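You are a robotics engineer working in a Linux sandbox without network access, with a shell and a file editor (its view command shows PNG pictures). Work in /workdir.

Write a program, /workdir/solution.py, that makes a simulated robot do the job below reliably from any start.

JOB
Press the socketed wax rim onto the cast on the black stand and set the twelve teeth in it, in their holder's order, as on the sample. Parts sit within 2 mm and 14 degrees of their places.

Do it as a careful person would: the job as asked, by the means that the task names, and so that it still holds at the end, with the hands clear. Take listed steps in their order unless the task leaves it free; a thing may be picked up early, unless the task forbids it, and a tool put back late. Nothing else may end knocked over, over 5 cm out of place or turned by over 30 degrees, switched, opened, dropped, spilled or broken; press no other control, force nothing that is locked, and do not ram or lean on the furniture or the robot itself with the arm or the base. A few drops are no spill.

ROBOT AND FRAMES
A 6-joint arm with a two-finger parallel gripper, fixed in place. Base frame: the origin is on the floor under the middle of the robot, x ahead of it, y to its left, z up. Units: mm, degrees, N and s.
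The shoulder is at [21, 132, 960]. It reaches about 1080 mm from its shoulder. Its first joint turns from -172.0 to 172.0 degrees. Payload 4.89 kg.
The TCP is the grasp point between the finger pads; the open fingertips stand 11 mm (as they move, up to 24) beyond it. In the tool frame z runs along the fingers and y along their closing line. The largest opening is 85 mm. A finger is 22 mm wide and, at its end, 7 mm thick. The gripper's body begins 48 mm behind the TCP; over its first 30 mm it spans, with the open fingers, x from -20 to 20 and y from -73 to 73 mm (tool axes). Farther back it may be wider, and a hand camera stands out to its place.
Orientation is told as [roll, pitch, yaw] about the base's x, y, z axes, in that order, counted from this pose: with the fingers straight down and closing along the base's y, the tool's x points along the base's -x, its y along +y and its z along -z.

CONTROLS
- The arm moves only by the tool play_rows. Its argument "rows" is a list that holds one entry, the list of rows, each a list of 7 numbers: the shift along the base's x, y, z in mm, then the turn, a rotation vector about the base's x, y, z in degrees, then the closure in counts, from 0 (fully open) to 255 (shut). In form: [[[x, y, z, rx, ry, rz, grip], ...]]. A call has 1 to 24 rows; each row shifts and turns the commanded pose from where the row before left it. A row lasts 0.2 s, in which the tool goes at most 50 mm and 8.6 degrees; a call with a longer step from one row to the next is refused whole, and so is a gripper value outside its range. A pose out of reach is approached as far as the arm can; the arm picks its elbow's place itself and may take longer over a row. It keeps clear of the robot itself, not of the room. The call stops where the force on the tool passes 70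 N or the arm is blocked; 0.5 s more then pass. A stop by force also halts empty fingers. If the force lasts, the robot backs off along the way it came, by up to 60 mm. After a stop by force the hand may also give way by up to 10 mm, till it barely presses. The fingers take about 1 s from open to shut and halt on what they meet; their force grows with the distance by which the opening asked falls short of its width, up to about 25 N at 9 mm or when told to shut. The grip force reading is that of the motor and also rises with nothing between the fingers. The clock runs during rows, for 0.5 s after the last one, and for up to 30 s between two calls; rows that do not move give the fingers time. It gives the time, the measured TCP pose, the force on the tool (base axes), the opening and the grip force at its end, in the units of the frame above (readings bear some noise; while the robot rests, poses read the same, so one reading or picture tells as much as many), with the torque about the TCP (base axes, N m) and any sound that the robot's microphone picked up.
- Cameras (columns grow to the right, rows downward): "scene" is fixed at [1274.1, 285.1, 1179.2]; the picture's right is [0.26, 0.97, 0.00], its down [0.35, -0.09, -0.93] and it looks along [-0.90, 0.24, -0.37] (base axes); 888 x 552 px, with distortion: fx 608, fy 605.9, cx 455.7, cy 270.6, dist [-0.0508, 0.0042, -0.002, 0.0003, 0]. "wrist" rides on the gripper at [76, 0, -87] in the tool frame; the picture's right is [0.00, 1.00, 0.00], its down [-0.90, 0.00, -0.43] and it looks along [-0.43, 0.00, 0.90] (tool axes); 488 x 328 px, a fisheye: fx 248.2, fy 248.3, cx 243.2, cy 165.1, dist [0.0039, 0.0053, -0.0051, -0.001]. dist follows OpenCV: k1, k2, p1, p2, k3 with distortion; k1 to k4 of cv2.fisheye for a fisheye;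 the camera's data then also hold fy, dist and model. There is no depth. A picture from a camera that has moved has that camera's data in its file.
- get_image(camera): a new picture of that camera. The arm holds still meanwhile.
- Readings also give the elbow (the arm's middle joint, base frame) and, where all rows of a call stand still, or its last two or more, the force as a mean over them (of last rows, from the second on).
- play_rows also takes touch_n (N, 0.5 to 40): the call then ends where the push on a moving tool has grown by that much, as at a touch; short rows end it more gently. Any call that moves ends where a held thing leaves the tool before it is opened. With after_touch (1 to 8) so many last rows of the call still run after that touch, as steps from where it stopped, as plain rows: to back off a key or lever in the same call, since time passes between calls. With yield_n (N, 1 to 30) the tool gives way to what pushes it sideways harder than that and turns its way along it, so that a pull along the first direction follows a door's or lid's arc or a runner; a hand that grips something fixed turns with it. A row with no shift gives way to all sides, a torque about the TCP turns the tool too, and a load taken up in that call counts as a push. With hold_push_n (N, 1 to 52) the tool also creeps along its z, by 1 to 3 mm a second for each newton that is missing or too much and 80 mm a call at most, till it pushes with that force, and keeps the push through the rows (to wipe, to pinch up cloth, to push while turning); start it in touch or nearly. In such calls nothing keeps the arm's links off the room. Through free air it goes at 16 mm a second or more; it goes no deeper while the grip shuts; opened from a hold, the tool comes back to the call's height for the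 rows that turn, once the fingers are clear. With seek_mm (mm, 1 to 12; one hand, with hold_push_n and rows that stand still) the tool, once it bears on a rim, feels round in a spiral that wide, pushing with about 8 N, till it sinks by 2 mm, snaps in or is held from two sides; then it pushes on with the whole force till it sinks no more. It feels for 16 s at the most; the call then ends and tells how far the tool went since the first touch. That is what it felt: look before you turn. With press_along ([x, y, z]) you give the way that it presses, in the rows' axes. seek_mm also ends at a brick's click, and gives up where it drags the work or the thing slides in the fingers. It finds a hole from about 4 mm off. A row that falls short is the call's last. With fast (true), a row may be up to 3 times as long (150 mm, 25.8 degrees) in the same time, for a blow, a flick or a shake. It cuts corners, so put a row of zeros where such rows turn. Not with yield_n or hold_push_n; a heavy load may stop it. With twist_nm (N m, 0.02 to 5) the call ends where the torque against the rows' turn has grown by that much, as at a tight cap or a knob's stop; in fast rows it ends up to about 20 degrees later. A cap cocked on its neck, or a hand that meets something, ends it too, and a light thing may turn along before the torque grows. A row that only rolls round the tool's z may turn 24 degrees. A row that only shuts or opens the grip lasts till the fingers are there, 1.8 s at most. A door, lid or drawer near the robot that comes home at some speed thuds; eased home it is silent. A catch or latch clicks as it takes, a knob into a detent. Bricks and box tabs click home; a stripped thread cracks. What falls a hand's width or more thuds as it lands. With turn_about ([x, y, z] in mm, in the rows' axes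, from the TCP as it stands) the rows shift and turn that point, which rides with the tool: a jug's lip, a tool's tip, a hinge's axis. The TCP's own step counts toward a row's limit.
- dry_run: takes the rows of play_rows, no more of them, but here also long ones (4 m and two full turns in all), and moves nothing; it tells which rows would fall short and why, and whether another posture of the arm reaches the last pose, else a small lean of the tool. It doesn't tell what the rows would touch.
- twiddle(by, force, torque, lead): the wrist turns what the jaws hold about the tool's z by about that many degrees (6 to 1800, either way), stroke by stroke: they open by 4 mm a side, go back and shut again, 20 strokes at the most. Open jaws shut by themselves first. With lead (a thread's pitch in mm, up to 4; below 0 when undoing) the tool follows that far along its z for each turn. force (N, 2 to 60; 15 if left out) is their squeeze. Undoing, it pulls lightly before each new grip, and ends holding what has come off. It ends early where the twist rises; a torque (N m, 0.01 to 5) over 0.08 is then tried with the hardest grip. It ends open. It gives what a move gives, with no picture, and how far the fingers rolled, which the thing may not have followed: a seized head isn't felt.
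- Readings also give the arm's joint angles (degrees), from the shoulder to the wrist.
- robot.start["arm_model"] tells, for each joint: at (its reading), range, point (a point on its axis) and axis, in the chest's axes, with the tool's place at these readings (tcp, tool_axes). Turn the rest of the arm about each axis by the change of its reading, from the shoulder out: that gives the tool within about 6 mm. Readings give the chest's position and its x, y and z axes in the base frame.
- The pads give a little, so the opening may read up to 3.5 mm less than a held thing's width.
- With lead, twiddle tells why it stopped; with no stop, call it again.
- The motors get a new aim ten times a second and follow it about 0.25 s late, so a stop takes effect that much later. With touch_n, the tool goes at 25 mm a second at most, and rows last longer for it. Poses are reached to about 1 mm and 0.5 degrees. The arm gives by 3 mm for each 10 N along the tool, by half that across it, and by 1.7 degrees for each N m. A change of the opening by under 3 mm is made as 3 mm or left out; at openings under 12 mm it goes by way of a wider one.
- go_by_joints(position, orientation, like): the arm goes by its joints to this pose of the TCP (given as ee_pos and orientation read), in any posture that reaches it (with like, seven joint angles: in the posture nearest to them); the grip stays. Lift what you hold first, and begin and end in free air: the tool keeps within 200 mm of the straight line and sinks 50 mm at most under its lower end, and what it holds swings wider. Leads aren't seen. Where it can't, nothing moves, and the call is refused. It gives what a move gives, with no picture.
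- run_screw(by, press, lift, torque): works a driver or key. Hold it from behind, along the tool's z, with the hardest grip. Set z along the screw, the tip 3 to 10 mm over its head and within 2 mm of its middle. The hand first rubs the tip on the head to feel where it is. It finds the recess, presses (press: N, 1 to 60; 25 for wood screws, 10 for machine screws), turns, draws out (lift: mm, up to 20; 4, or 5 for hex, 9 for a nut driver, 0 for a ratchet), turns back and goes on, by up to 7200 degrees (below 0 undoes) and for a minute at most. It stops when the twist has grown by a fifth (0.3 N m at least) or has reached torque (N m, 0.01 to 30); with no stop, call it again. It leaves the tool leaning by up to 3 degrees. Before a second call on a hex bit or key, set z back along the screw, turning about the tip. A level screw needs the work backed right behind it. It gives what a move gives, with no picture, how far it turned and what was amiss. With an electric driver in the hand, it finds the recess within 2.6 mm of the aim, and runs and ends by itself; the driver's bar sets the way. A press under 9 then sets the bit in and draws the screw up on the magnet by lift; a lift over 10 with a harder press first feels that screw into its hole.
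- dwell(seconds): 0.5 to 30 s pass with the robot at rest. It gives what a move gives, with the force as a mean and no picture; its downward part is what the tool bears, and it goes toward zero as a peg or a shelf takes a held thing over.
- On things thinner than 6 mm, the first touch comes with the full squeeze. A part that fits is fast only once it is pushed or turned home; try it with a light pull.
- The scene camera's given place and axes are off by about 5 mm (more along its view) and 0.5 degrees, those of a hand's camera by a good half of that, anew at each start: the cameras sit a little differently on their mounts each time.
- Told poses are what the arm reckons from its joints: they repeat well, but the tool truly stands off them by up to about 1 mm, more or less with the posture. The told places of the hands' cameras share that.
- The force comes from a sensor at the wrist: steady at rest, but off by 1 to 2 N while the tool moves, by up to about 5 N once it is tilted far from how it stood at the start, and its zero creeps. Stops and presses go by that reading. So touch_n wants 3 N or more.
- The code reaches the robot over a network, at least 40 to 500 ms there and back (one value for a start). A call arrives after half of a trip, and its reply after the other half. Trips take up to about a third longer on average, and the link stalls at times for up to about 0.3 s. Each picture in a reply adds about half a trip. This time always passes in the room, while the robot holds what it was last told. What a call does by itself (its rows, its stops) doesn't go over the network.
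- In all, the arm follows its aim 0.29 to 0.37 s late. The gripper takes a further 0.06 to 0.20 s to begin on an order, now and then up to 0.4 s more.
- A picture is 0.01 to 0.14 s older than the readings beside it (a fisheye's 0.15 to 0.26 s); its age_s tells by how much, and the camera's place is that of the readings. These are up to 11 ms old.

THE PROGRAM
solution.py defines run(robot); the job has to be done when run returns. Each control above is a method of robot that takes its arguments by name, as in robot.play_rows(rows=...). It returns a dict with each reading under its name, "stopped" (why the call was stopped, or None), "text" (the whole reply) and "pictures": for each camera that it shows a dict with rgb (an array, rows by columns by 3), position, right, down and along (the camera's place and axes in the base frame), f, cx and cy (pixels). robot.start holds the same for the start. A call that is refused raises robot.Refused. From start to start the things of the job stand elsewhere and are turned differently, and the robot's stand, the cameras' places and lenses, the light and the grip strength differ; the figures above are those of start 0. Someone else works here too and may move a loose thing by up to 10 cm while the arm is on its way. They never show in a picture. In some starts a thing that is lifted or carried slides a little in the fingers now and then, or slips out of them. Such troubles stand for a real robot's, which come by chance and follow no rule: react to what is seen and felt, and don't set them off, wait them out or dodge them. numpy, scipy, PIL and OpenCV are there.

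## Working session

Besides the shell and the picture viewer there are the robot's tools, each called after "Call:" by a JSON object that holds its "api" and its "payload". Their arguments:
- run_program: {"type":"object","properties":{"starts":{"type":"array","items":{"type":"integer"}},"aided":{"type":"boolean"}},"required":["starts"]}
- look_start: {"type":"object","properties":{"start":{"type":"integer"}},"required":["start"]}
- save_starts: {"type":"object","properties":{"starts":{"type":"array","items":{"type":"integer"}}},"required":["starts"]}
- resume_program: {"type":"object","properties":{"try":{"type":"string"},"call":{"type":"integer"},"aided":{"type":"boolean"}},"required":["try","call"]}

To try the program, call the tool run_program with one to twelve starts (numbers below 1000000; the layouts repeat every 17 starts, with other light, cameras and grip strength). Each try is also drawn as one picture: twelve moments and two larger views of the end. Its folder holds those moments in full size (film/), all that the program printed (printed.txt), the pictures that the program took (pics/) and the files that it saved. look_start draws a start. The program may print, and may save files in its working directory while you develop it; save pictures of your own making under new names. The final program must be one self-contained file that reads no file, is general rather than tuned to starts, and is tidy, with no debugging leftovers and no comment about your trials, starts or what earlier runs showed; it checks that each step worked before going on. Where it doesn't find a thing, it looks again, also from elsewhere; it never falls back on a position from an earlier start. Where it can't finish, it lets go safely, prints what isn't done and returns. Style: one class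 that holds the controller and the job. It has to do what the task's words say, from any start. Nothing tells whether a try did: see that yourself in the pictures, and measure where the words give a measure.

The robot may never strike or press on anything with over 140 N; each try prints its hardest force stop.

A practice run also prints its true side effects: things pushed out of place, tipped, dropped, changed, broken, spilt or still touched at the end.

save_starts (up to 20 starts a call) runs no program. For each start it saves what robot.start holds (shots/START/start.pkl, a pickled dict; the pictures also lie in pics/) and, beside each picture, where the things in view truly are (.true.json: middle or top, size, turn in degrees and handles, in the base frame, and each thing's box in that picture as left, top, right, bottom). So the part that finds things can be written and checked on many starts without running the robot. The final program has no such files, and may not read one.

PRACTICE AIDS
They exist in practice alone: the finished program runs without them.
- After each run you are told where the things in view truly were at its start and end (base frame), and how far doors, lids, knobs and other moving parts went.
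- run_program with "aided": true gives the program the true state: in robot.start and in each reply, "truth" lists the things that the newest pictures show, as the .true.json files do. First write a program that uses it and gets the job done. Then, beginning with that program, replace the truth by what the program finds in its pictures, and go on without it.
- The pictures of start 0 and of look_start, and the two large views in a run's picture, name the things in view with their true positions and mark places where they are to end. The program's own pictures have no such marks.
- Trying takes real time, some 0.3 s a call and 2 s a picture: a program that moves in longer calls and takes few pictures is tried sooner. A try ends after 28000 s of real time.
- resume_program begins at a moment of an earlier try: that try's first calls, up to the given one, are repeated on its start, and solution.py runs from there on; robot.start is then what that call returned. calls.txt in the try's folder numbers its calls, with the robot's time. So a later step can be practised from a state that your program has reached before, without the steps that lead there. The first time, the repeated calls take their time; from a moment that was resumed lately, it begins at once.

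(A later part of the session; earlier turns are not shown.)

```bash
cd /workdir/dev; sed -n 920,1400p main.py
```

```text
            if count < 3:
                continue
            best = self.recognise(views, point, TEETH)
            if not best:
                if count > 3:
                    break
                continue
            point = self.middle(best[0])
            if best[0].misfit < 0.3 and best[-1].misfit > 1.15 * best[0].misfit + 0.02:
                break
        if best and best[0].misfit < 0.5:
            tooth.kind, tooth.pose = best[0].kind, best[0].pose
        else:
            self.forget(tooth)

    def sort_teeth(self):
        """Inspect the specks, likeliest first, until all teeth are known."""
        for shift in (None, 20, -35):
            if shift is not None:
                self.spot_teeth(self.survey(shift))
            for tooth in [tooth for tooth in self.loose if tooth.kind is None]:
                if sum(t.kind is not None for t in self.loose) + len(self.seated) < len(SOCKETS):
                    self.inspect(tooth)
                else:
                    self.forget(tooth)
            if len(self.loose) + len(self.seated) >= len(SOCKETS):
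                return

    def forget(self, tooth):
        self.loose = [other for other in self.loose if other is not tooth]

    def measure(self, thing, count, calibrate=False):
        """Measure the cast or the rim from above and from several sides."""
        self.chart()
        point = place(thing.pose, (0, 0, 58 if thing.kind == "cast" else 3))
        taken = []
        views = [self.look_at(point, taken, ((0, 82, 140), (0, 82, 175), (15, 68, 160)))]
        self.find_yaw(thing, views[0])
        point[:2] = thing.pose[:2, 3]
        if calibrate:
            yaw = taken[0] + 180
            poses = [self.aim(point, yaw + d, 0, 82, 140) for d in (0, 25, -25, 50, -50, 90, -90)]
            for pose in [pose for pose in poses if self.reaches(pose)][:1]:
                self.travel(pose)
                views.append(self.look())
        while len(views) < count:
            views.append(self.look_at(point, taken, ((35, 46, 95), (25, 56, 125), (0, 80, 175))))
        if self.fit(thing, views, LEVEL, 24, calibrate=calibrate) > 0.55:
            raise RuntimeError(f"the {thing.kind} could not be measured")

    def confirm(self, thing, spread=SLIDING):
        """Check with one picture that a thing is where it was, and refine that."""
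        before = thing.pose
        if (self.fit(thing, [self.look()], spread, 6) > 0.62
                or norm(thing.pose[:3, 3] - before[:3, 3]) > 3):
            thing.pose = before
            raise RuntimeError(f"the {thing.kind} is not where it was")

    def take_stock(self, shift=0):
        """Find everything anew."""
        first = self.cast is None
        views = self.survey(shift)
        if first:
            self.square_bench(views)
        if self.rim_fast:
            self.find_seated_rim(views)
        else:
            self.cast, self.rim = self.spot_cast(views), self.spot_rim(views)
            self.map_ground(views)
            if norm(self.rim.pose[:2, 3] - self.cast.pose[:2, 3]) > 40:
                self.measure(self.cast, 5, calibrate=first)
                self.bench[2, 3] = self.cast.pose[2, 3]
                self.rim = self.spot_rim(views)
        self.map_ground(views)
        self.spot_teeth(views)
        self.chart()

    def find_seated_rim(self, views):
        found = patches(self.footprint(views, "colour", SEAT_HEIGHT - 10) > 0.1, 2200, 5500)
        middles = [place(self.bench, (*(patch.mean(0) - MAP), SEAT_HEIGHT)) for patch in found]
        if middles:
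            middle = min(middles, key=lambda point: norm(point - self.rim.pose[:3, 3]))
            if 6 < norm(middle - self.rim.pose[:3, 3]) < 120:
                self.rim.pose[:3, 3] = middle
        self.cast.pose = moved(self.rim.pose, -SEAT_HEIGHT * UP)
        self.measure(self.rim, 3)
        self.cast.pose = moved(self.rim.pose, -SEAT_HEIGHT * UP)

    # ----------------------------------------------------------- handling

    def take(self, thing, grasp):
        """Pick a thing up, and see how it sits in the fingers."""
        relative = inv(thing.pose) @ grasp.pose
        self.travel(moved(grasp.pose, 20 * UP), grasp.opening)
        self.confirm(thing, SLIDING if thing is self.rim else (*SLIDING[:5], 0.5))
        goal = thing.pose @ relative
        self.trim(moved(goal, 14 * UP))
        if self.glide(moved(goal, 2 * UP), 3, touch_n=3):
            self.trim(moved(goal, 2 * UP))
            self.feel_down(self.tool[2, 3] - goal[2, 3] + (4 if grasp.low else 0))
        if self.tool[2, 3] > goal[2, 3] + 1.8:
            raise RuntimeError(f"the fingers met something beside the {thing.kind}")
        self.jaws(grasp.width - (3.4 if thing is self.rim else 4.2))
        self.held, self.hold = thing, inv(self.tool) @ thing.pose
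        self.hold[1, 3] -= (inv(self.tool) @ goal)[1, 3]
        self.first_hold = self.hold
        if not -1.3 < self.state["grip_width"] - grasp.width < 1.5:
            raise RuntimeError(f"the {thing.kind} was not gripped as planned")
        self.rise(20)
        self.check_hold(self.look())

    def check_hold(self, view):
        """Measure the held thing in the fingers, where it may have slid."""
        thing, axes = self.held, self.tool[:3, :3]
        if thing is self.rim:
            misfit = self.fit(thing, [view], (2, 1, 2, 3, 3, 3), 8, axes)
        else:
            thing.pose = self.tool @ self.first_hold
            slid = SimpleNamespace(**vars(thing))
            self.held = slid
            slid_misfit = self.fit(slid, [view], (1, 0.5, 1, 3, 8, 1), 8, axes)
            self.held = thing
            misfit = self.fit(thing, [view], (0.08, 0.4, 0.03, 1.2, 0.4, 0.3), 1, axes)
            if slid_misfit < misfit - 0.15:
                thing.pose, misfit = slid.pose, slid_misfit
                self.first_hold = inv(self.tool) @ thing.pose
        if misfit > 0.75:
            raise RuntimeError(f"the {thing.kind} does not sit well in the fingers")
        self.hold = inv(self.tool) @ thing.pose

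    def let_go(self, gap=4):
        self.held = None
        self.jaws(self.state["grip_width"] + gap)
        self.rise(22)

    def set_down(self, pose):
        """Put the held thing down on a free place."""
        goal = pose @ inv(self.hold)
        self.travel(moved(goal, 12 * UP))
        self.feel_down(16, 1.5)
        self.let_go(6)

    # ------------------------------------------------------------ the rim

    def rim_grasp(self, seat):
        """A grip on the rim's wall: squeezed across the arch it would crack."""
        options = []
        for angle, flip in product((1.12, -1.12, 0.9, -0.9), (0, 180)):
            (point,), (out,) = arch(np.array([angle]))
            relative = frame(point + (TIP - 5) * UP, heading(out) + 90 + flip) @ DOWN
            pose = self.rim.pose @ relative
            free = sum(self.room(pose, 20, heights) > 1 for heights in self.maps)
            if free and self.reaches(pose, 25) and self.reaches(seat @ relative, 30):
                turns = sum(abs(self.posture(p).last) for p in (pose, seat @ relative))
                options.append((turns / 400 - free - abs(angle), pose))
        if not options:
            raise RuntimeError("there is no room to grip the rim")
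        pose = min(options, key=lambda option: option[0])[1]
        return SimpleNamespace(pose=pose, opening=20, width=12, low=False)

    def lay_rim(self, seat):
        self.chart(without=self.rim)
        self.take(self.rim, self.rim_grasp(seat))
        goal = seat @ inv(self.hold)
        self.travel(moved(goal, 35 * UP - 70 * goal[:3, 0]))
        self.confirm(self.cast)
        seat = moved(self.cast.pose, SEAT_HEIGHT * UP)
        self.travel(moved(seat @ inv(self.hold), 20 * UP))
        self.check_hold(self.look())
        self.trim(moved(seat @ inv(self.hold), 11 * UP))
        self.feel_down(15)
        self.let_go(7)

    def press_rim(self):
        """Press on both sides of the arch, harder and harder, till it snaps."""
        poses = [self.rim.pose @ frame((0, 1, TIP), yaw) @ DOWN for yaw in (90, -90)]
        self.travel(moved(min(poses, key=lambda pose: abs(self.posture(pose).last)), 10 * UP), 33)
        if not self.feel_down(16, 1.5):
            raise RuntimeError("the rim was not felt on the cast")
        for force in (10, 16, 22, 29, 36, 43, 50):
            done = self.snapped
            self.play([self.row()] * 8, hold_push_n=force)
            if done:
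                break
        self.play([self.row(4 * UP)] * int(force / 8 + 1))
        self.rise(20)

    def rim_holds(self):
        """Try the rim with a light pull."""
        grasp = self.rim_grasp(self.rim.pose)
        self.travel(moved(grasp.pose, 12 * UP), grasp.opening)
        self.trim(grasp.pose)
        self.jaws(grasp.width - 3.4)
        before = self.tool[2, 3]
        self.play([self.row(0.5 * UP)] * 4 + [self.row()] * 2, touch_n=3)
        lifted = self.tool[2, 3] - before
        self.play([self.row(-lifted * UP)])
        self.let_go(7)
        return lifted < 1

    def seat_rim(self):
        seat = moved(self.cast.pose, SEAT_HEIGHT * UP)
        self.measure(self.rim, 3)
        self.snapped = False
        if norm(self.rim.pose[:3, 3] - seat[:3, 3]) > 3:
            self.lay_rim(seat)
            self.measure(self.rim, 2)
        seat = moved(self.cast.pose, SEAT_HEIGHT * UP)
        if norm(self.rim.pose[:3, 3] - seat[:3, 3]) > 4 or norm(turn_between(self.rim.pose, seat)) > 7:
            raise RuntimeError("the rim does not lie on the ridge")
        self.press_rim()
        self.measure(self.rim, 7, calibrate=True)
        self.chart(without=self.rim)
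        if not self.snapped and not self.rim_holds():
            raise RuntimeError("the rim did not go home")
        self.rim_fast = True
        self.cast.pose = moved(self.rim.pose, -SEAT_HEIGHT * UP)
        self.bench[2, 3] = self.cast.pose[2, 3]

    # ---------------------------------------------------------- the teeth

    def grasp(self, tooth, axis, offset, slant=0, lean=0):
        """A grip that closes along an axis of the tooth, if there is room.

        The offset is the tooth's place along the pads' end; the slant turns
        the tool about the closing line and the lean tips it toward the robot.
        """
        standing = tilt(tooth.pose) < 45
        closing = tooth.pose[:3, :3] @ axis
        if abs(closing[2]) > 0.5:
            return None
        contact = place(tooth.pose, (11.3 if slant and "incisor" in tooth.kind else 9.5) * UP)
        depth, least = (3.3, -0.8) if standing else (4.5, 1.3)
        pose = frame(contact - depth * UP, heading(closing) - 90, slant) @ DOWN \
            @ frame((-offset, 0, -TIP))
        if standing and tilt(tooth.pose) > 3:
            pose = moved(pose, turn=swing(UP, tooth.pose[:3, 2]), about=contact)
        pose = moved(pose, turn=lean * unit(np.cross(contact - self.base, UP)), about=contact)
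        if not self.reaches(pose, 22):
            return None
        width = np.ptp(corners(tooth.kind) @ axis)
        options = []
        for (risk, heights), gap in product(zip((3, 1, 0), self.maps), (7, 4)):
            lift = max(0, 0.3 - self.room(pose, width + gap, heights))
            if depth - lift >= least:
                options.append(SimpleNamespace(
                    pose=moved(pose, lift * UP), opening=width + gap, width=width,
                    low=not standing and lift > 0, cost=risk + (gap < 7) + 1.5 * lift + lean))
        return min(options, key=lambda option: option.cost, default=None)

    def plan_setting(self, tooth, index):
        """Grip a standing tooth so that the pads overhang empty sockets only."""
        options = []
        for side, offset in product((1, -1), (8.3, -8.3)):
            grasp = self.grasp(tooth, np.array([0, side, 0]), offset)
            goal = socket_pose(index) @ (HALF_TURN if side * offset > 0 else np.eye(4))
            if grasp and self.reaches(self.rim.pose @ goal @ inv(tooth.pose) @ grasp.pose, 20):
                options.append((grasp.cost + 2.5 * (offset < 0), grasp, goal))
        return min(options, key=lambda option: option[0], default=None)

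    def plan_raising(self, tooth):
        """Grip a lying tooth aslant, so as to stand it up on the rim.

        It goes into the wide last socket or onto the flat end behind that;
        there the pads' lower corners can hang down beside the wall.
        """
        last = socket_pose(len(SOCKETS) - 1)
        rests = [(8, frame((-24.8, 22, 0), yaw)) for yaw in range(10, 360, 30)]
        if tooth.kind != "molar":
            for yaw, side in product(range(0, 360, 90), (1, -1)):
                play = 2.6 - TEETH[tooth.kind][0][yaw % 180 == 0]
                rests += [(0, last @ frame((0, side * play, 0), yaw))] if play > 0 else []
        options = []
        for axis, slant in product(ring(0, 1, 1)[::8], (-45, -38, 38, 45, 52, 58)):
            grasp = self.grasp(tooth, axis, -11 * np.sign(slant), slant)
            if not grasp or grasp.pose[:3, 2] @ tooth.pose[:3, 2] > 0:
                continue
            for cost, goal in rests:
                pose = self.rim.pose @ goal @ inv(tooth.pose) @ grasp.pose
                if self.reaches(pose, 20):
                    short = max(0, -self.room(pose, grasp.width + 4, self.maps[0]))
                    roomy = self.room(moved(pose, 9 * UP), grasp.width + 4, self.maps[-1]) > -short
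                    if roomy and short <= -0.85 * goal[2, 3]:
                        options.append((grasp.cost + cost + short + abs(slant) / 30, grasp, goal))
        return min(options, key=lambda option: option[0], default=None)

    def plan(self, tooth, index):
        return self.plan_setting(tooth, index) if tilt(tooth.pose) < 45 else self.plan_raising(tooth)

    def free_places(self, count=4):
        """The most open places on the bench, in front of the holder."""
        space = cv2.distanceTransform((self.maps[0] < 1).astype(np.uint8), cv2.DIST_L2, 3)
        places = [(x, y) for x in range(-300, 101, 20) for y in range(-160, -59, 20)]
        stand = self.cells(self.cast.pose[:3, 3]) - MAP
        places.sort(key=lambda p: norm(p - stand) / 20 - min(space[p[1] + MAP, p[0] + MAP], 70))
        return [place(self.bench, (x, y, 0)) for x, y in places[:3 * count:3]]

    @staticmethod
    def resting(thing, spot, yaw=0):
        """The thing's pose when it is turned and put down on a spot."""
        pose = moved(thing.pose, turn=yaw * UP)
        points = place(pose, corners(thing.kind))
        return moved(pose, spot - (*points[:, :2].mean(0), points[:, 2].min()))

    def move_to_open(self, tooth, index):
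        """Carry a tooth that is hard to get at to a place where it is easy."""
        axes = [*ring(0, 1, 1)[::8], UP, -UP]
        grasps = []
        for axis, offset, lean in product(axes, (0, 8, -8), (0, 4, 8, 14, 22)):
            grasp = self.grasp(tooth, axis, offset, lean=lean)
            if grasp:
                grasp.cost += 4 * abs(axis[2]) + abs(offset - 3) / 10
                grasps.append(grasp)
        grasps.sort(key=lambda grasp: grasp.cost)
        yaws = sorted(range(-150, 181, 30), key=abs)
        for grasp, spot, yaw in product(grasps[:3], self.free_places(), yaws):
            there = SimpleNamespace(kind=tooth.kind, pose=self.resting(tooth, spot, yaw))
            pose = there.pose @ inv(tooth.pose) @ grasp.pose
            if (self.reaches(pose, 22) and self.room(pose, grasp.opening, self.maps[-1]) > -2
                    and self.plan(there, index)):
                self.take(tooth, grasp)
                self.set_down(there.pose)
                self.inspect(tooth)
                return
        raise RuntimeError(f"there is no room to grip the {tooth.kind}")

    def line_up(self, goal):
        """Bring the held tooth to a pose in the rim's frame, by eye.

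        The arm shifts in steps of about a mm, so the last bit is made by
        tipping the tool, which swings the peg by much less.
        """
        for _ in range(7):
            view = self.look()
            self.check_hold(view)
            from_above = (self.tool @ self.eye)[2, 3] > self.rim.pose[2, 3] + 60
            if from_above and self.fit(self.rim, [view], SLIDING, 6) > 0.6:
                raise RuntimeError("the rim is not where it was")
            peg, wanted = self.held.pose, self.rim.pose @ goal
            shift, turn = wanted[:3, 3] - peg[:3, 3], turn_between(peg, wanted)
            upright = self.tool[2, 2] < -0.95
            if norm(turn) > (3.5 if upright else 1.5):
                self.glide(moved(self.tool, shift, turn, peg[:3, 3]), 4, touch_n=3)
            elif norm(shift[:2]) > 0.75 or abs(shift[2]) > 1:
                self.glide(moved(self.tool, shift), 4, touch_n=3)
            elif norm(shift[:2]) > 0.22 and upright:
                drop = self.tool[2, 3] - peg[2, 3]
                self.play([self.row(turn=np.degrees(np.cross(shift, UP) / drop)), self.row()])
            else:
                return

    def lower(self, goal):
        """Lower the held tooth to a pose in the rim's frame and let it go."""
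        hover = moved(goal, (2 - goal[2, 3]) * UP)
        self.travel(moved(self.rim.pose @ hover @ inv(self.hold), 13 * UP))
        for dx, dy in ((0, 0), (0, 0), (0.4, 0), (-0.4, 0), (0, 0.4), (0, -0.4), (0.9, 0), (-0.9, 0)):
            self.line_up(hover @ frame((dx, dy, 0)))
            rim_top = self.rim.pose[2, 3]
            self.feel_down(self.held.pose[2, 3] - rim_top - goal[2, 3] + 2.5, 0.7)
            sunk = rim_top - self.held.pose[2, 3]
            if sunk > -goal[2, 3] - 2.5 or self.tool[2, 2] > -0.9:
                self.let_go()
                return
            self.play([self.row(3 * UP), self.row()])
        raise RuntimeError(f"the {self.held.kind} did not go into its socket")

    def sits_well(self, tooth, index):
        """Look at a tooth from two sides: is it down in its socket?"""
        self.chart(without=tooth)
        taken = []
        seat = self.rim.pose @ socket_pose(index)
        views = [self.look_at(place(seat, 12 * UP), taken) for _ in range(2)]
        self.fit(self.rim, views, SLIDING, 6)
        tooth.pose = seat = self.rim.pose @ socket_pose(index)
        misfit = self.fit(tooth, views, (1, 1, 2, 4, 4, 3), 4)
        return (misfit < 0.55 and norm(self.middle(tooth) - place(seat, 8 * UP)) < 1.5
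                and tooth_angle(tooth.pose, seat) < 11)

    def choose(self, index):
        """The handiest loose tooth for a socket, and the plan for it, if any."""
        kind = SOCKETS[index][0]
        if any(tooth.kind is None for tooth in self.loose):
            self.sort_teeth()
        options = []
        for tooth in self.loose:
            if tooth.kind == kind:
                self.chart(without=tooth)
                plan = self.plan(tooth, index)
                cost = plan[0] if plan else 30
                options.append((cost - 40 * (tilt(tooth.pose) > 45) - tooth.pose[2, 3] * 1.5,
                                tooth, plan))
        if not options:
            raise RuntimeError(f"no loose {kind} was found")
        return min(options, key=lambda option: option[0])[1:]

    def set_tooth(self, index):
        for _ in range(6):
            tooth, plan = self.choose(index)
            self.chart(without=tooth)
            self.busy = tooth
            if plan is None:
                self.move_to_open(tooth, index)
                continue
            _, grasp, goal = plan
            standing = tilt(tooth.pose) < 45
            self.take(tooth, grasp)
            self.lower(goal)
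            if standing:
                if self.sits_well(tooth, index):
                    self.seated[index] = inv(self.rim.pose) @ tooth.pose
                    self.forget(tooth)
                    return
                break
            self.measure_raised(tooth, goal)
        raise RuntimeError(f"the {SOCKETS[index][0]} does not sit in its socket")

    def measure_raised(self, tooth, goal):
        taken = []
        tooth.pose = self.rim.pose @ goal
        views = [self.look_at(place(tooth.pose, 11 * UP), taken) for _ in range(3)]
        self.fit(tooth, views, FREE, 12)
        if self.fit(tooth, views, FREE) > 0.45:
            raise RuntimeError(f"the {tooth.kind} did not stay upright")

    # ------------------------------------------------------------ the job

    def free_hand(self):
        """Put down what is held, and lift the hand clear."""
        thing = self.held
        if thing and self.state["grip_width"] > self.opening + 1.5:
            if self.above(place(thing.pose, corners(thing.kind)), self.ground).min() > 3:
                self.rise(15)
                self.set_down(self.resting(thing, self.free_places()[0]))
                return
        self.let_go()

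    def attempt(self, step, *arguments, tries=4):
        """Run a step; after a mishap take stock and try it again."""
        for count in range(tries):
            self.busy = None
            try:
                if count or self.cast is None:
                    self.take_stock(shift=(0, 0, 35, -35)[count % 4])
                step(*arguments)
                return True
            except (RuntimeError, self.robot.Refused) as trouble:
                print(f"Trouble: {trouble}.")
                self.free_hand()
                self.forget(self.busy)
        return False

    def run(self):
        try:
            self.find_bench()
            if self.attempt(self.seat_rim):
                for index in range(len(SOCKETS)):
                    self.attempt(self.set_tooth, index)
            self.chart()
            self.travel(self.aim(self.bench[:3, 3] - 150 * self.bench[:3, 1],
                                 heading(self.bench[:3, 1]), 0, 90, 280), OPEN)
        except (RuntimeError, self.robot.Refused) as trouble:
            print(f"Gave up: {trouble}.")
        missing = [] if self.rim_fast else ["the rim"]
        missing += [f"tooth {n}" for i, n in enumerate(NUMBERS) if i not in self.seated]
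        print("Not done: " + ", ".join(missing) if missing else "The rim and all teeth are set.")


def run(robot):
    DentureSetter(robot).run()
```

```bash
cd /workdir/dev; ls; cat hooks.py; cat stop1.py; cat mk.sh; cat sf.py; cat ed.py; cat tr.sh; cat t6.py
```

```text
ba1.py
ba2.py
ba3.py
ba4.py
base.py
e1.py
e2.py
e3.py
e4.py
e5.py
e6.py
e7.py
e8.py
ed.py
fake.py
g1.py
g2.py
g3.py
g4.py
hooks.py
lay.py
main.py
mk.sh
o1.py
o2.py
sf.py
sh.pkl
stop1.py
t0.py
t1.py
t2.py
t3.py
t4.py
t5.py
t6.py
t7.py
tr.sh
util.py
vis.py


# ---- development hooks
import copy, pickle, time, functools, traceback
np.set_printoptions(suppress=True, precision=2, linewidth=200)
LOG = dict(views=[], fits=[], truth=[], snaps=[]); DEPTH = [0]; CALLS = [0]; TR = open('trace.txt', 'w')
def P(pose): return f"{pose[:3,3].round(2)} yaw {heading(pose[:3,0]):.1f} tilt {tilt(pose):.1f}"
def show(a):
    if isinstance(a, SimpleNamespace):
        if hasattr(a, 'kind'): return f"<{a.kind} {P(a.pose)}" + (f" m={a.misfit:.2f}" if hasattr(a, 'misfit') else '') + ">"
        if hasattr(a, 'n'): return f"v{a.n}"
        if hasattr(a, 'opening'): return f"<grasp {P(a.pose)} op {a.opening:.1f} cost {getattr(a,'cost',0):.1f}>"
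    if isinstance(a, np.ndarray) and a.shape == (4, 4): return P(a)
    if isinstance(a, np.ndarray) and a.size > 6: return '..'
    if isinstance(a, (list, tuple)): return '(' + ','.join(map(show, a)) + ')'
    if isinstance(a, dict): return '{}'
    if isinstance(a, float): return f"{a:.2f}"
    return str(a)
def T(*a): print(f"{CALLS[0]:4d}" + ' ' * DEPTH[0], *a, file=TR, flush=True)
def trace(name):
    f = getattr(DentureSetter, name)
    @functools.wraps(f)
    def g(self, *a, **k):
        T(name, *map(show, a)); DEPTH[0] += 1
        if name in ('choose', 'move_to_open', 'take', 'take_stock'): snap(self, (name, *a))
        try:
            r = f(self, *a, **k)
            if r is not None: T('->', show(r))
            return r
        except RuntimeError as e:
            T('!!', e); raise
        finally: DEPTH[0] -= 1
    setattr(DentureSetter, name, g)
def snap(self, a): LOG['snaps'].append(copy.deepcopy((CALLS[0], a, {k: v for k, v in vars(self).items() if k not in ('robot', 'maps', 'ground', 'state')}, {k: v for k, v in self.state.items() if k not in ('pictures', 'truth')})))
for n in '''find_bench take_stock inspect recognise measure confirm take let_go set_down lay_rim press_rim rim_holds seat_rim move_to_open line_up
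 lower sits_well choose set_tooth measure_raised free_hand feel_down nudge check_all sort_teeth'''.split():
    if hasattr(DentureSetter, n): trace(n)
_fit, _look = DentureSetter.fit, DentureSetter.look
def fit(self, thing, views, *a, **k):
    import sys
    before, eye = thing.pose.copy(), self.eye.copy(); r = _fit(self, thing, views, *a, **k)
    if sys._getframe(1).f_code.co_name not in ('<lambda>', 'recognise'):
        LOG['fits'].append(dict(kind=thing.kind, before=before, pose=thing.pose.copy(), views=[v.n for v in views], a=a, k=k, misfit=r, eye0=eye, eye=self.eye.copy(),
            seated=dict(self.seated), held=copy.deepcopy(self.held) if self.held is not thing else None, rim=self.rim.pose.copy(), fast=self.rim_fast))
        T(f"fit#{len(LOG['fits'])-1}", show(thing), show(views), f"misfit {r:.2f} d {thing.pose[:3,3]-before[:3,3]} {turn_between(before, thing.pose).round(1)}", self.eye[:3, 3] if k.get('calibrate') else '')
    return r
def look(self):
    v = _look(self); v.n = CALLS[0]
    LOG['views'].append(dict(n=v.n, pose=v.pose, opening=v.opening, white=self.white, eye=self.eye.copy())); return v
DentureSetter.fit, DentureSetter.look = fit, look
class Spy:
    def __init__(s, r): s.r = r; s.start = r.start; s.Refused = r.Refused
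    def __getattr__(s, n):
        def g(**k):
            CALLS[0] += 1; r = getattr(s.r, n)(**k)
            if r.get('truth') and n == 'get_image': LOG['truth'].append((CALLS[0], r['truth']))
            heard = [l for l in r['text'].splitlines() if l.startswith('heard')]
            if n == 'play_rows' and (r['stopped'] or heard or len(k['rows'][0]) == 1 or 'hold_push_n' in k):
                T('  ~', (r['stopped'] or '')[:60], heard or '', r['ee_pos'], 'F', r['ft_force'], 'w', r['grip_width'], r['finger_force'])
            return r
        return g
def run(robot):
    D = DentureSetter(Spy(robot)); t0 = time.process_time()
    try: D.run()
    except Exception: traceback.print_exc(); T(traceback.format_exc())
    LOG.update(start={k: v for k, v in robot.start.items()}, bench=D.bench, ground=D.ground.astype(np.uint8))
    pickle.dump(LOG, open('log.pkl', 'wb'))
    print('calls', CALLS[0], 'clock', D.state['clock'], 'cpu', round(time.process_time() - t0))
def set_tooth(self, index):
    if index == 0: self.sort_teeth(); snap(self, ('end',))
DentureSetter.set_tooth = set_tooth
#!/bin/sh
cd /workdir/dev && cat main.py hooks.py "$@" > ../solution.py && python -c "import ast;ast.parse(open('../solution.py').read())"
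"""show fits: sf.py run i j k ..."""
from main import *
import pickle,sys,glob
np.set_printoptions(suppress=True,precision=2,linewidth=170)
class Run:
    def __init__(s,name):
        s.dir=sorted(glob.glob(f'/workdir/runs/{name}'+('' if 'start' in name else '*')))[-1];s.L=pickle.load(open(s.dir+'/log.pkl','rb'))
        s.D=DentureSetter(SimpleNamespace(start=s.L['start']));s.V={v['n']:v for v in s.L['views']};s.D.bench=s.L['bench'];s.D.ground=s.L['ground'].astype(np.float32)
    def rgb(s,n):
        F=sorted(glob.glob(f'{s.dir}/pics/*_wrist.png'),key=lambda f:int(f.split('/')[-1].split('_')[0]));return cv2.imread(F[list(s.V).index(n)-len(s.V)])[:,:,::-1]
    def view(s,n):
        v=s.V[n];s.D.white=v['white'];s.D.eye=v['eye'];w=s.D.develop(s.rgb(n).astype(np.float32),v['pose'],v['opening']);w.n=n;return w
    def setup(s,i):
        f=s.L['fits'][i];V=[s.view(n) for n in f['views']];D=s.D;D.eye=f['eye'];D.rim=SimpleNamespace(kind='rim',pose=f['rim']);D.rim_fast=f['fast']
        if 'others' in f:
            D.seated={};D.held=None
            for k,p in f['others']:
                ok=[g for g in s.L['fits'][:i] if np.allclose(g['pose'],p) and len(g['views'])==2]
                if not ok: D.held=SimpleNamespace(kind=k,pose=p);continue
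                q=inv(ok[0]['rim'])@p;D.seated[int(np.argmin([norm(q[:2,3]-socket_pose(j)[:2,3]) for j in range(12)]))]=q
        else: D.seated,D.held=f['seated'],f['held']
        return f,V
    def snap(s,i):
        import copy
        n,a,d,st=copy.deepcopy(s.L['snaps'][i]);vars(s.D).update(d);s.D.state=st;return n,a
    def draw(s,v,things,size=320,half=None,label=''):
        U=[s.D.outline(k,p,v)[1] for k,p in things];u=U[0];c=(u.min(0)+u.max(0))/2;half=half or max(32,np.ptp(u,axis=0).max()*.6);k=size/2/half
        M=np.array([[k,0,size/2-k*c[0]],[0,k,size/2-k*c[1]]]);im=cv2.warpAffine(s.rgb(v.n)[:,:,::-1].copy(),M,(size,size),flags=cv2.INTER_CUBIC)
        for u,col in zip(U,[(255,60,0),(0,255,0),(0,255,255)]):
            for p in (u-c)*k+size/2: cv2.circle(im,tuple(np.round(p).astype(int)),0 if len(u)>500 else 1,col,-1)
        cv2.putText(im,f'{label} v{v.n}',(2,12),0,.45,(0,255,255));return im
def sheet(ims,w=5,name='a'):
    ims=ims+[ims[0]*0]*(-len(ims)%w);cv2.imwrite(f'/workdir/v/{name}.png',np.vstack([np.hstack(ims[i:i+w]) for i in range(0,len(ims),w)]))
if __name__=='__main__':
    R=Run(sys.argv[1]);ims=[]
    if sys.argv[2]=='v': sheet([R.rgb(int(n))[:,:,::-1] for n in sys.argv[3:]],3);sys.exit()
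    for i in sys.argv[2:]:
        f,V=R.setup(int(i));ims+=[R.draw(v,[(f['kind'],f['pose'])],label=f"#{i} {f['misfit']:.2f}") for v in V]
    sheet(ims)
class Ed:
    def __init__(s): s.s=open('/workdir/dev/main.py').read()
    def r(s,a,b):
        assert s.s.count(a)==1,(s.s.count(a),a); s.s=s.s.replace(a,b)
    def f(s,name,new):
        import re
        m=re.search(r'^( *)(@\w+.*\n *)?def '+name+r'\(',s.s,re.M); ind=m.group(1)
        e=re.compile(r'\n\n+(?= {0,%d}\S)'%len(ind)).search(s.s,m.end())
        s.s=s.s[:m.start()]+new.strip('\n')+s.s[e.start():] if new else s.s[:m.start()]+s.s[e.end():]
    def __enter__(s): return s
    def __exit__(s,t,*a):
        if t is None: compile(s.s,'m','exec'); open('/workdir/dev/main.py','w').write(s.s)
#!/bin/sh
# troubles with context: tr.sh run [lines] [max]
grep -B${2:-2} -E '!! ' /workdir/runs/$1/trace.txt | grep -vE '^--' | awk '!(/!!/ && prev~/!!/){print} {prev=$0}' | cut -c1-165 | head -${3:-30}
from sf import *
KN={'large cheek tooth':'molar','small cheek tooth':'premolar','pointed tooth':'canine','narrow front tooth':'narrow incisor','wide front tooth':'wide incisor'}
import re
for s in range(17):
    R=Run(f'01[78]_start{s}');n,a=R.snap(-1);D=R.D
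    T={tuple(t['centre']):t for _,ts in R.L['truth'] for t in ts if t['name'] in KN};o=[]
    for c,t in T.items():
        m=[x for x in D.loose if norm(D.middle(x)-c)<5]
        if not m: o.append(('missing',c))
        elif m[0].kind!=KN[t['name']] or abs(tilt(m[0].pose)-t['tilt'])>2.5: o.append((m[0].kind,KN[t['name']],round(tilt(m[0].pose)),t['tilt']))
    tr=open(R.dir+'/trace.txt').read();ms=np.array(re.findall(r'-> \(<.*?m=([\d.]+)>,<.*?m=([\d.]+)>',tr),float).reshape(-1,2)
    sn=re.findall(r"snap'\].*F \[.*?([-\d.]+)\] w",tr)
    print(s,a[0],len(D.loose),o if len(o)<5 else '-', 'worst',ms[:,0].max(initial=0),'gap',np.diff(ms).min(initial=1).round(2),'snap',sn,'lying',[(x.kind,round(tilt(x.pose))) for x in D.loose if tilt(x.pose)>5])
R=Run('017_start2');N=list(R.V);V=[R.view(n) for n in N[1:8]];R.snap(-1);D=R.D;ims=[]
for v in V[3:6]:
    im=R.rgb(v.n)[:,:,::-1].copy();u=D.project(v,np.array([945,298,788.]));im[D.ivory(v)]=(255,0,0);cv2.circle(im,tuple(u.astype(int)),12,(0,255,0));ims.append(im)
R=Run('017_start8');N=list(R.V);V=[R.view(n) for n in N[1:8]];R.snap(-1);D=R.D
for v in V[4:7]:
    im=R.rgb(v.n)[:,:,::-1].copy();u=D.project(v,np.array([674,477,785.]));im[D.ivory(v)]=(255,0,0);cv2.circle(im,tuple(u.astype(int)),12,(0,255,0));ims.append(im)
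sheet(ims,3)
```

```bash
cd /workdir; ls runs | tail -50; nproc; free -g
```

```text
002_start10
003_start0
004_start10
005_start12
005_start9
006_start12
006_start9
007_start1
007_start12
008_start10
009_start0
010_start0
011_start0
012_start0
013_start0
014_start17
014_start18
014_start19
014_start20
014_start21
014_start22
014_start23
014_start24
014_start25
014_start26
014_start27
014_start28
015_start1
016_start0
016_start1
016_start10
017_start0
017_start1
017_start2
017_start3
017_start4
017_start5
017_start6
017_start7
017_start8
018_start10
018_start11
018_start12
018_start13
018_start14
018_start15
018_start16
018_start9
2
               total        used        free      shared  buff/cache   available
Mem:               3           0           3           0           0           3
Swap:              0           0           0
```

View /workdir/start0/pics/000_wrist.png

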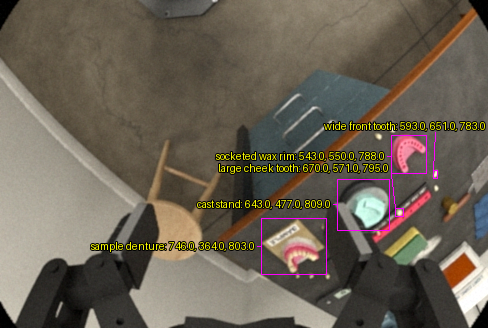

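```bash
cd /workdir/dev; python t6.py 2>&1 | cut -c1-420; sed -n 1,60p ../runs/016_start0/trace.txt | cut -c1-200
```

```text
0 end 12 [] worst 0.26 gap 0.15 snap ['16.0'] lying [('wide incisor', 95), ('wide incisor', 96)]
1 end 12 [] worst 0.19 gap 0.16 snap ['16.5'] lying [('wide incisor', 95), ('narrow incisor', 101)]
2 end 12 [] worst 0.15 gap 0.17 snap ['15.1'] lying [('narrow incisor', 94)]
3 end 12 [] worst 0.12 gap 0.2 snap ['15.5'] lying [('narrow incisor', 101)]
4 end 12 [] worst 0.18 gap 0.2 snap ['9.6'] lying [('premolar', 80), ('narrow incisor', 100)]
5 take_stock 11 [('missing', (601.0, 726.0, 783.0)), ('missing', (457.0, 636.0, 788.0))] worst 0.15 gap 0.17 snap ['17.6'] lying []
6 take_stock 0 - worst 0.0 gap 1.0 snap [] lying []
7 end 12 [] worst 0.2 gap 0.17 snap ['16.4'] lying [('narrow incisor', 96), ('wide incisor', 95)]
8 end 11 [('missing', (674.0, 477.0, 785.0))] worst 0.2 gap 0.2 snap ['15.6'] lying [('narrow incisor', 96)]
9 end 12 [] worst 0.31 gap 0.09 snap ['16.9'] lying [('narrow incisor', 89)]
10 take_stock 0 - worst 0.0 gap 1.0 snap [] lying []
11 end 12 [('missing', (679.0, 299.0, 783.0))] worst 0.12 gap 0.17 snap ['15.2'] lying [('narrow incisor', 95)]
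12 end 12 [] worst 0.17 gap 0.18 snap ['14.2'] lying [('narrow incisor', 100)]
13 end 12 [] worst 0.14 gap 0.22 snap ['14.5'] lying [('narrow incisor', 96)]
14 end 12 [] worst 0.16 gap 0.19 snap ['16.2'] lying [('narrow incisor', 100), ('wide incisor', 95)]
15 end 12 [] worst 0.17 gap 0.19 snap ['14.5'] lying [('narrow incisor', 96)]
16 end 12 [] worst 0.14 gap 0.1 snap ['16.8'] lying [('narrow incisor', 96), ('canine', 85)]
   0 find_bench
   2 take_stock
  16  measure <cast [643.48 471.05 780.  ] yaw -45.0 tilt 0.0> 5
  27   fit#0 <cast [642.98 476.54 780.25] yaw -179.9 tilt 0.0> (v18,v20,v22,v24,v27) misfit 0.30 d [-0.45  2.48 -1.51] [-0.  -0.   0.1] [ 74.66   1.17 -84.44]
  27 seat_rim
  27  measure <rim [545.27 551.6  795.95] yaw -45.0 tilt 0.0> 3
  33   fit#1 <rim [545.1  551.74 795.85] yaw -36.9 tilt 0.0> (v29,v31,v33) misfit 0.18 d [-0.16 -0.05  0.35] [-0. -0. -0.] 
  33  lay_rim [642.98 476.54 845.75] yaw -179.9 tilt 0.0
  33   take <rim [545.1  551.74 795.85] yaw -36.9 tilt 0.0> <grasp [532.27 572.76 815.13] yaw -115.1 tilt 180.0 op 20.0 cost 0.0>
  34    confirm <rim [545.1  551.74 795.85] yaw -36.9 tilt 0.0> (3,3,0.02,0.05,0.05,4)
  35     fit#2 <rim [545.32 551.74 795.86] yaw -36.8 tilt 0.1> (v35) misfit 0.15 d [ 0.22 -0.    0.  ] [ 0.  -0.   0.1] 
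  37    feel_down 1.37
  38     -> False
  39      ~   [532.2, 573.0, 815.7] F [0.5, -0.2, 0.6] w 12.0 9.5
  41    fit#3 <rim [543.52 550.68 815.79] yaw -37.8 tilt 0.2> (v41) misfit 0.16 d [-1.   -0.5   0.43] [-0.  -0.1 -1. ] 
  43     ~   [681.5, 398.3, 900.7] F [-0.2, -0.1, -0.1] w 12.0 9.8
  43   confirm <cast [642.98 476.54 780.25] yaw -179.9 tilt 0.0>
  44    fit#4 <cast [643.38 476.5  780.24] yaw 179.9 tilt 0.0> (v44) misfit 0.13 d [ 0.4  -0.04 -0.  ] [ 0.  -0.  -0.2] 
  46   fit#5 <rim [643.33 475.97 865.91] yaw 179.8 tilt 0.0> (v46) misfit 0.14 d [-0.1  -0.21 -0.31] [0.  0.  0.1] 
  47   feel_down 15
  48      ~ stopped in row 15: the force on the tool changed by as much   [666.0, 466.6, 866.6] F [-0.3, -0.4, 0.8] w 12.0 9.9
  48    -> True
  48   let_go 7
  49      ~   [665.9, 466.7, 866.6] F [-0.4, -0.1, -0.1] w 18.8 0.1
  50  measure <rim [643.43 476.37 846.81] yaw 179.8 tilt 0.0> 2
  54   fit#6 <rim [643.31 476.3  846.71] yaw 180.0 tilt 0.0> (v52,v54) misfit 0.17 d [-0.06  0.06  0.2 ] [-0. -0.  0.] 
  54  press_rim
  55   feel_down 16 1.50
  56      ~ stopped in row 10: the force on the tool changed by as much   [643.8, 475.0, 870.2] F [-0.1, -0.5, 0.9] w 32.9 0.2
  56    -> True
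  57     ~   [644.2, 475.1, 869.7] F [-1.5, -0.4, 9.9] w 33.1 1.3
  58     ~  ['heard: snap'] [644.2, 475.3, 868.8] F [-3.0, -2.7, 15.4] w 34.0 3.2
  59     ~   [644.4, 475.3, 868.7] F [-2.8, -3.8, 21.5] w 34.4 3.7
  60     ~ stopped in row 3: the held thing left the tool; the commande  [643.8, 475.3, 869.3] F [-0.3, -0.4, 0.9] w 32.9 0.1
  61  measure <rim [643.31 476.3  846.71] yaw 180.0 tilt 0.0> 7
  77   fit#7 <rim [642.97 475.89 845.72] yaw 179.9 tilt 0.0> (v63,v66,v68,v70,v73,v75,v77) misfit 0.22 d [-0.18  0.11  0.15] [ 0. -0.  0.] [ 75.02   0.83 -84.28]
  77 set_tooth 0
  77  choose 0
  77   sort_teeth
  77    inspect <None [717.33 535.38 786.95] yaw 0.0 tilt 0.0>
  83     recognise (v79,v81,v83) [717.33 535.38 794.95] {}
  83      -> (<narrow incisor [717.38 535.59 788.41] yaw 15.6 tilt 0.3 m=0.23>,<canine [717.01 535.65 788.59] yaw 76.8 tilt 0.1 m=0.65>)
  83    inspect <None [839.74 414.   780.97] yaw 0.0 tilt 0.0>
  89     recognise (v85,v87,v89) [839.74 414.   788.97] {}
  89      -> (<premolar [839.82 413.91 780.47] yaw 31.7 tilt 0.1 m=0.15>,<canine [839.92 414.02 780.09] yaw 28.4 tilt 0.6 m=0.48>)
  89    inspect <None [835.39 382.26 780.63] yaw 0.0 tilt 0.0>
  95     recognise (v91,v93,v95) [835.39 382.26 788.63] {}
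  95      -> (<narrow incisor [835.44 382.22 780.61] yaw 122.6 tilt 0.1 m=0.13>,<narrow incisor [835.5  382.32 780.39] yaw 3.8 tilt 0.1 m=0.54>)
  95    inspect <None [752.37 489.79 787.53] yaw 0.0 tilt 0.0>
 101     recognise (v97,v99,v101) [752.37 489.79 795.53] {}
 101      -> (<premolar [752.41 490.16 788.67] yaw 171.2 tilt 0.3 m=0.12>,<canine [752.58 490.24 788.3 ] yaw 171.6 tilt 0.8 m=0.45>)
 101    inspect <None [595.91 650.75 772.18] yaw 0.0 tilt 0.0>
 108     recognise (v103,v105,v108) [595.91 650.75 780.18] {}
 108      -> (<wide incisor [585.42 649.08 784.17] yaw 97.0 tilt 95.5 m=0.13>,<canine [600.34 651.67 782.57] yaw 137.5 tilt 83.8 m=0.64>)
 108    inspect <None [670.67 570.69 784.73] yaw 0.0 tilt 0.0>
 115     recognise (v110,v113,v115) [670.67 570.69 792.73] {}
 115      -> (<molar [670.58 570.87 788.32] yaw 156.4 tilt 0.3 m=0.26>,<molar [670.81 571.15 788.23] yaw 67.1 tilt 1.6 m=0.43>)
 115    inspect <None [844.75 492.81 777.75] yaw 0.0 tilt 0.0>
 121     recognise (v117,v119,v121) [844.75 492.81 785.75] {}
 121      -> (<molar [844.01 493.79 780.37] yaw 93.6 tilt 0.3 m=0.15>,<molar [844.19 493.7  780.38] yaw 4.0 tilt 0.7 m=0.30>)
```

```bash
cd /workdir; ls runs/016_start0 | head; ls runs/016_start0/film | head -20; cat runs/016_start0/printed.txt; cat shots/0/pics/*scene*.true.json | head -c 3000
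```

```text
calls.txt
film
film.png
log.pkl
pics
printed.txt
solution.py
trace.txt
00_0s.png
01_63s.png
02_120s.png
03_172s.png
04_283s.png
05_447s.png
06_689s.png
07_899s.png
08_1113s.png
09_1302s.png
10_1609s.png
11_1915s.png
Trouble: the wide incisor is not where it was.
Trouble: the rim is not where it was.
Trouble: the rim is not where it was.
Trouble: the narrow incisor did not stay upright.
Trouble: the narrow incisor slipped out of the fingers.
Trouble: the narrow incisor did not stay upright.
Trouble: the rim is not where it was.
Not done: tooth 22
calls 910 clock 1915.2 cpu 40
{"time_s": 0.0, "things": [{"name": "cast stand", "centre": [643.0, 477.0, 809.0], "size": [88.0, 88.0, 57.0], "yaw": -180.0, "tilt": 0, "foot_top_z": [780.0, 837.0], "box": [431, 326, 503, 391]}, {"name": "large cheek tooth", "centre": [670.0, 571.0, 795.0], "size": [10.0, 11.0, 13.0], "yaw": 156.0, "tilt": 0, "foot_top_z": [788.0, 801.0], "box": [542, 357, 551, 370]}, {"name": "small cheek tooth", "centre": [519.0, 483.0, 787.0], "size": [7.0, 9.0, 14.0], "yaw": -21.0, "tilt": 0, "foot_top_z": [780.0, 794.0], "box": [444, 321, 450, 329]}, {"name": "small cheek tooth", "centre": [840.0, 414.0, 787.0], "size": [7.0, 9.0, 14.0], "yaw": -148.0, "tilt": 0, "foot_top_z": [780.0, 794.0], "box": [458, 474, 468, 489]}, {"name": "pointed tooth", "centre": [847.0, 454.0, 788.0], "size": [8.0, 8.0, 16.0], "yaw": -178.0, "tilt": 0, "foot_top_z": [780.0, 796.0], "box": [500, 471, 510, 486]}, {"name": "narrow front tooth", "centre": [717.0, 536.0, 795.0], "size": [7.0, 6.0, 14.0], "yaw": -163.0, "tilt": 0, "foot_top_z": [788.0, 802.0], "box": [531, 381, 537, 393]}, {"name": "wide front tooth", "centre": [627.0, 668.0, 783.0], "size": [9.0, 6.0, 16.0], "yaw": 137.0, "tilt": 96, "foot_top_z": [779.0, 788.0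], "box": [593, 343, 605, 350]}, {"name": "wide front tooth", "centre": [593.0, 651.0, 783.0], "size": [9.0, 6.0, 16.0], "yaw": 97.0, "tilt": 96, "foot_top_z": [779.0, 788.0], "box": [571, 332, 581, 340]}, {"name": "narrow front tooth", "centre": [835.0, 383.0, 787.0], "size": [7.0, 6.0, 14.0], "yaw": 121.0, "tilt": 0, "foot_top_z": [780.0, 794.0], "box": [426, 477, 433, 491]}, {"name": "pointed tooth", "centre": [506.0, 508.0, 788.0], "size": [8.0, 8.0, 16.0], "yaw": 2.0, "tilt": 0, "foot_top_z": [780.0, 796.0], "box": [458, 314, 463, 324]}, {"name": "small cheek tooth", "centre": [699.0, 416.0, 787.0], "size": [7.0, 9.0, 14.0], "yaw": 128.0, "tilt": 0, "foot_top_z": [780.0, 794.0], "box": [425, 394, 433, 404]}, {"name": "small cheek tooth", "centre": [752.0, 491.0, 795.0], "size": [7.0, 9.0, 14.0], "yaw": 172.0, "tilt": 0, "foot_top_z": [788.0, 802.0], "box": [503, 404, 512, 417]}, {"name": "large cheek tooth", "centre": [844.0, 494.0, 787.0], "size": [10.0, 11.0, 13.0], "yaw": -87.0, "tilt": 0, "foot_top_z": [780.0, 793.0], "box": [537, 461, 549, 477]}, {"name": "socketed wax rim", "centre": [543.0, 550.0, 788.0], "size": [65.0, 59.0, 16.0], "yaw": -37.0, "tilt": 0, "foot_top_z": [780.0, 796.0], "box": [476, 315, 521, 343]}, {"name": "sample denture", "centre": [746.0, 364.0, 803.0], "size": [84.0, 98.0, 47.0], "yaw": -49.0, "tilt": 0, "foot_top_z": [780.0, 827.0], "box": [331, 392, 453, 476]}]}
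```

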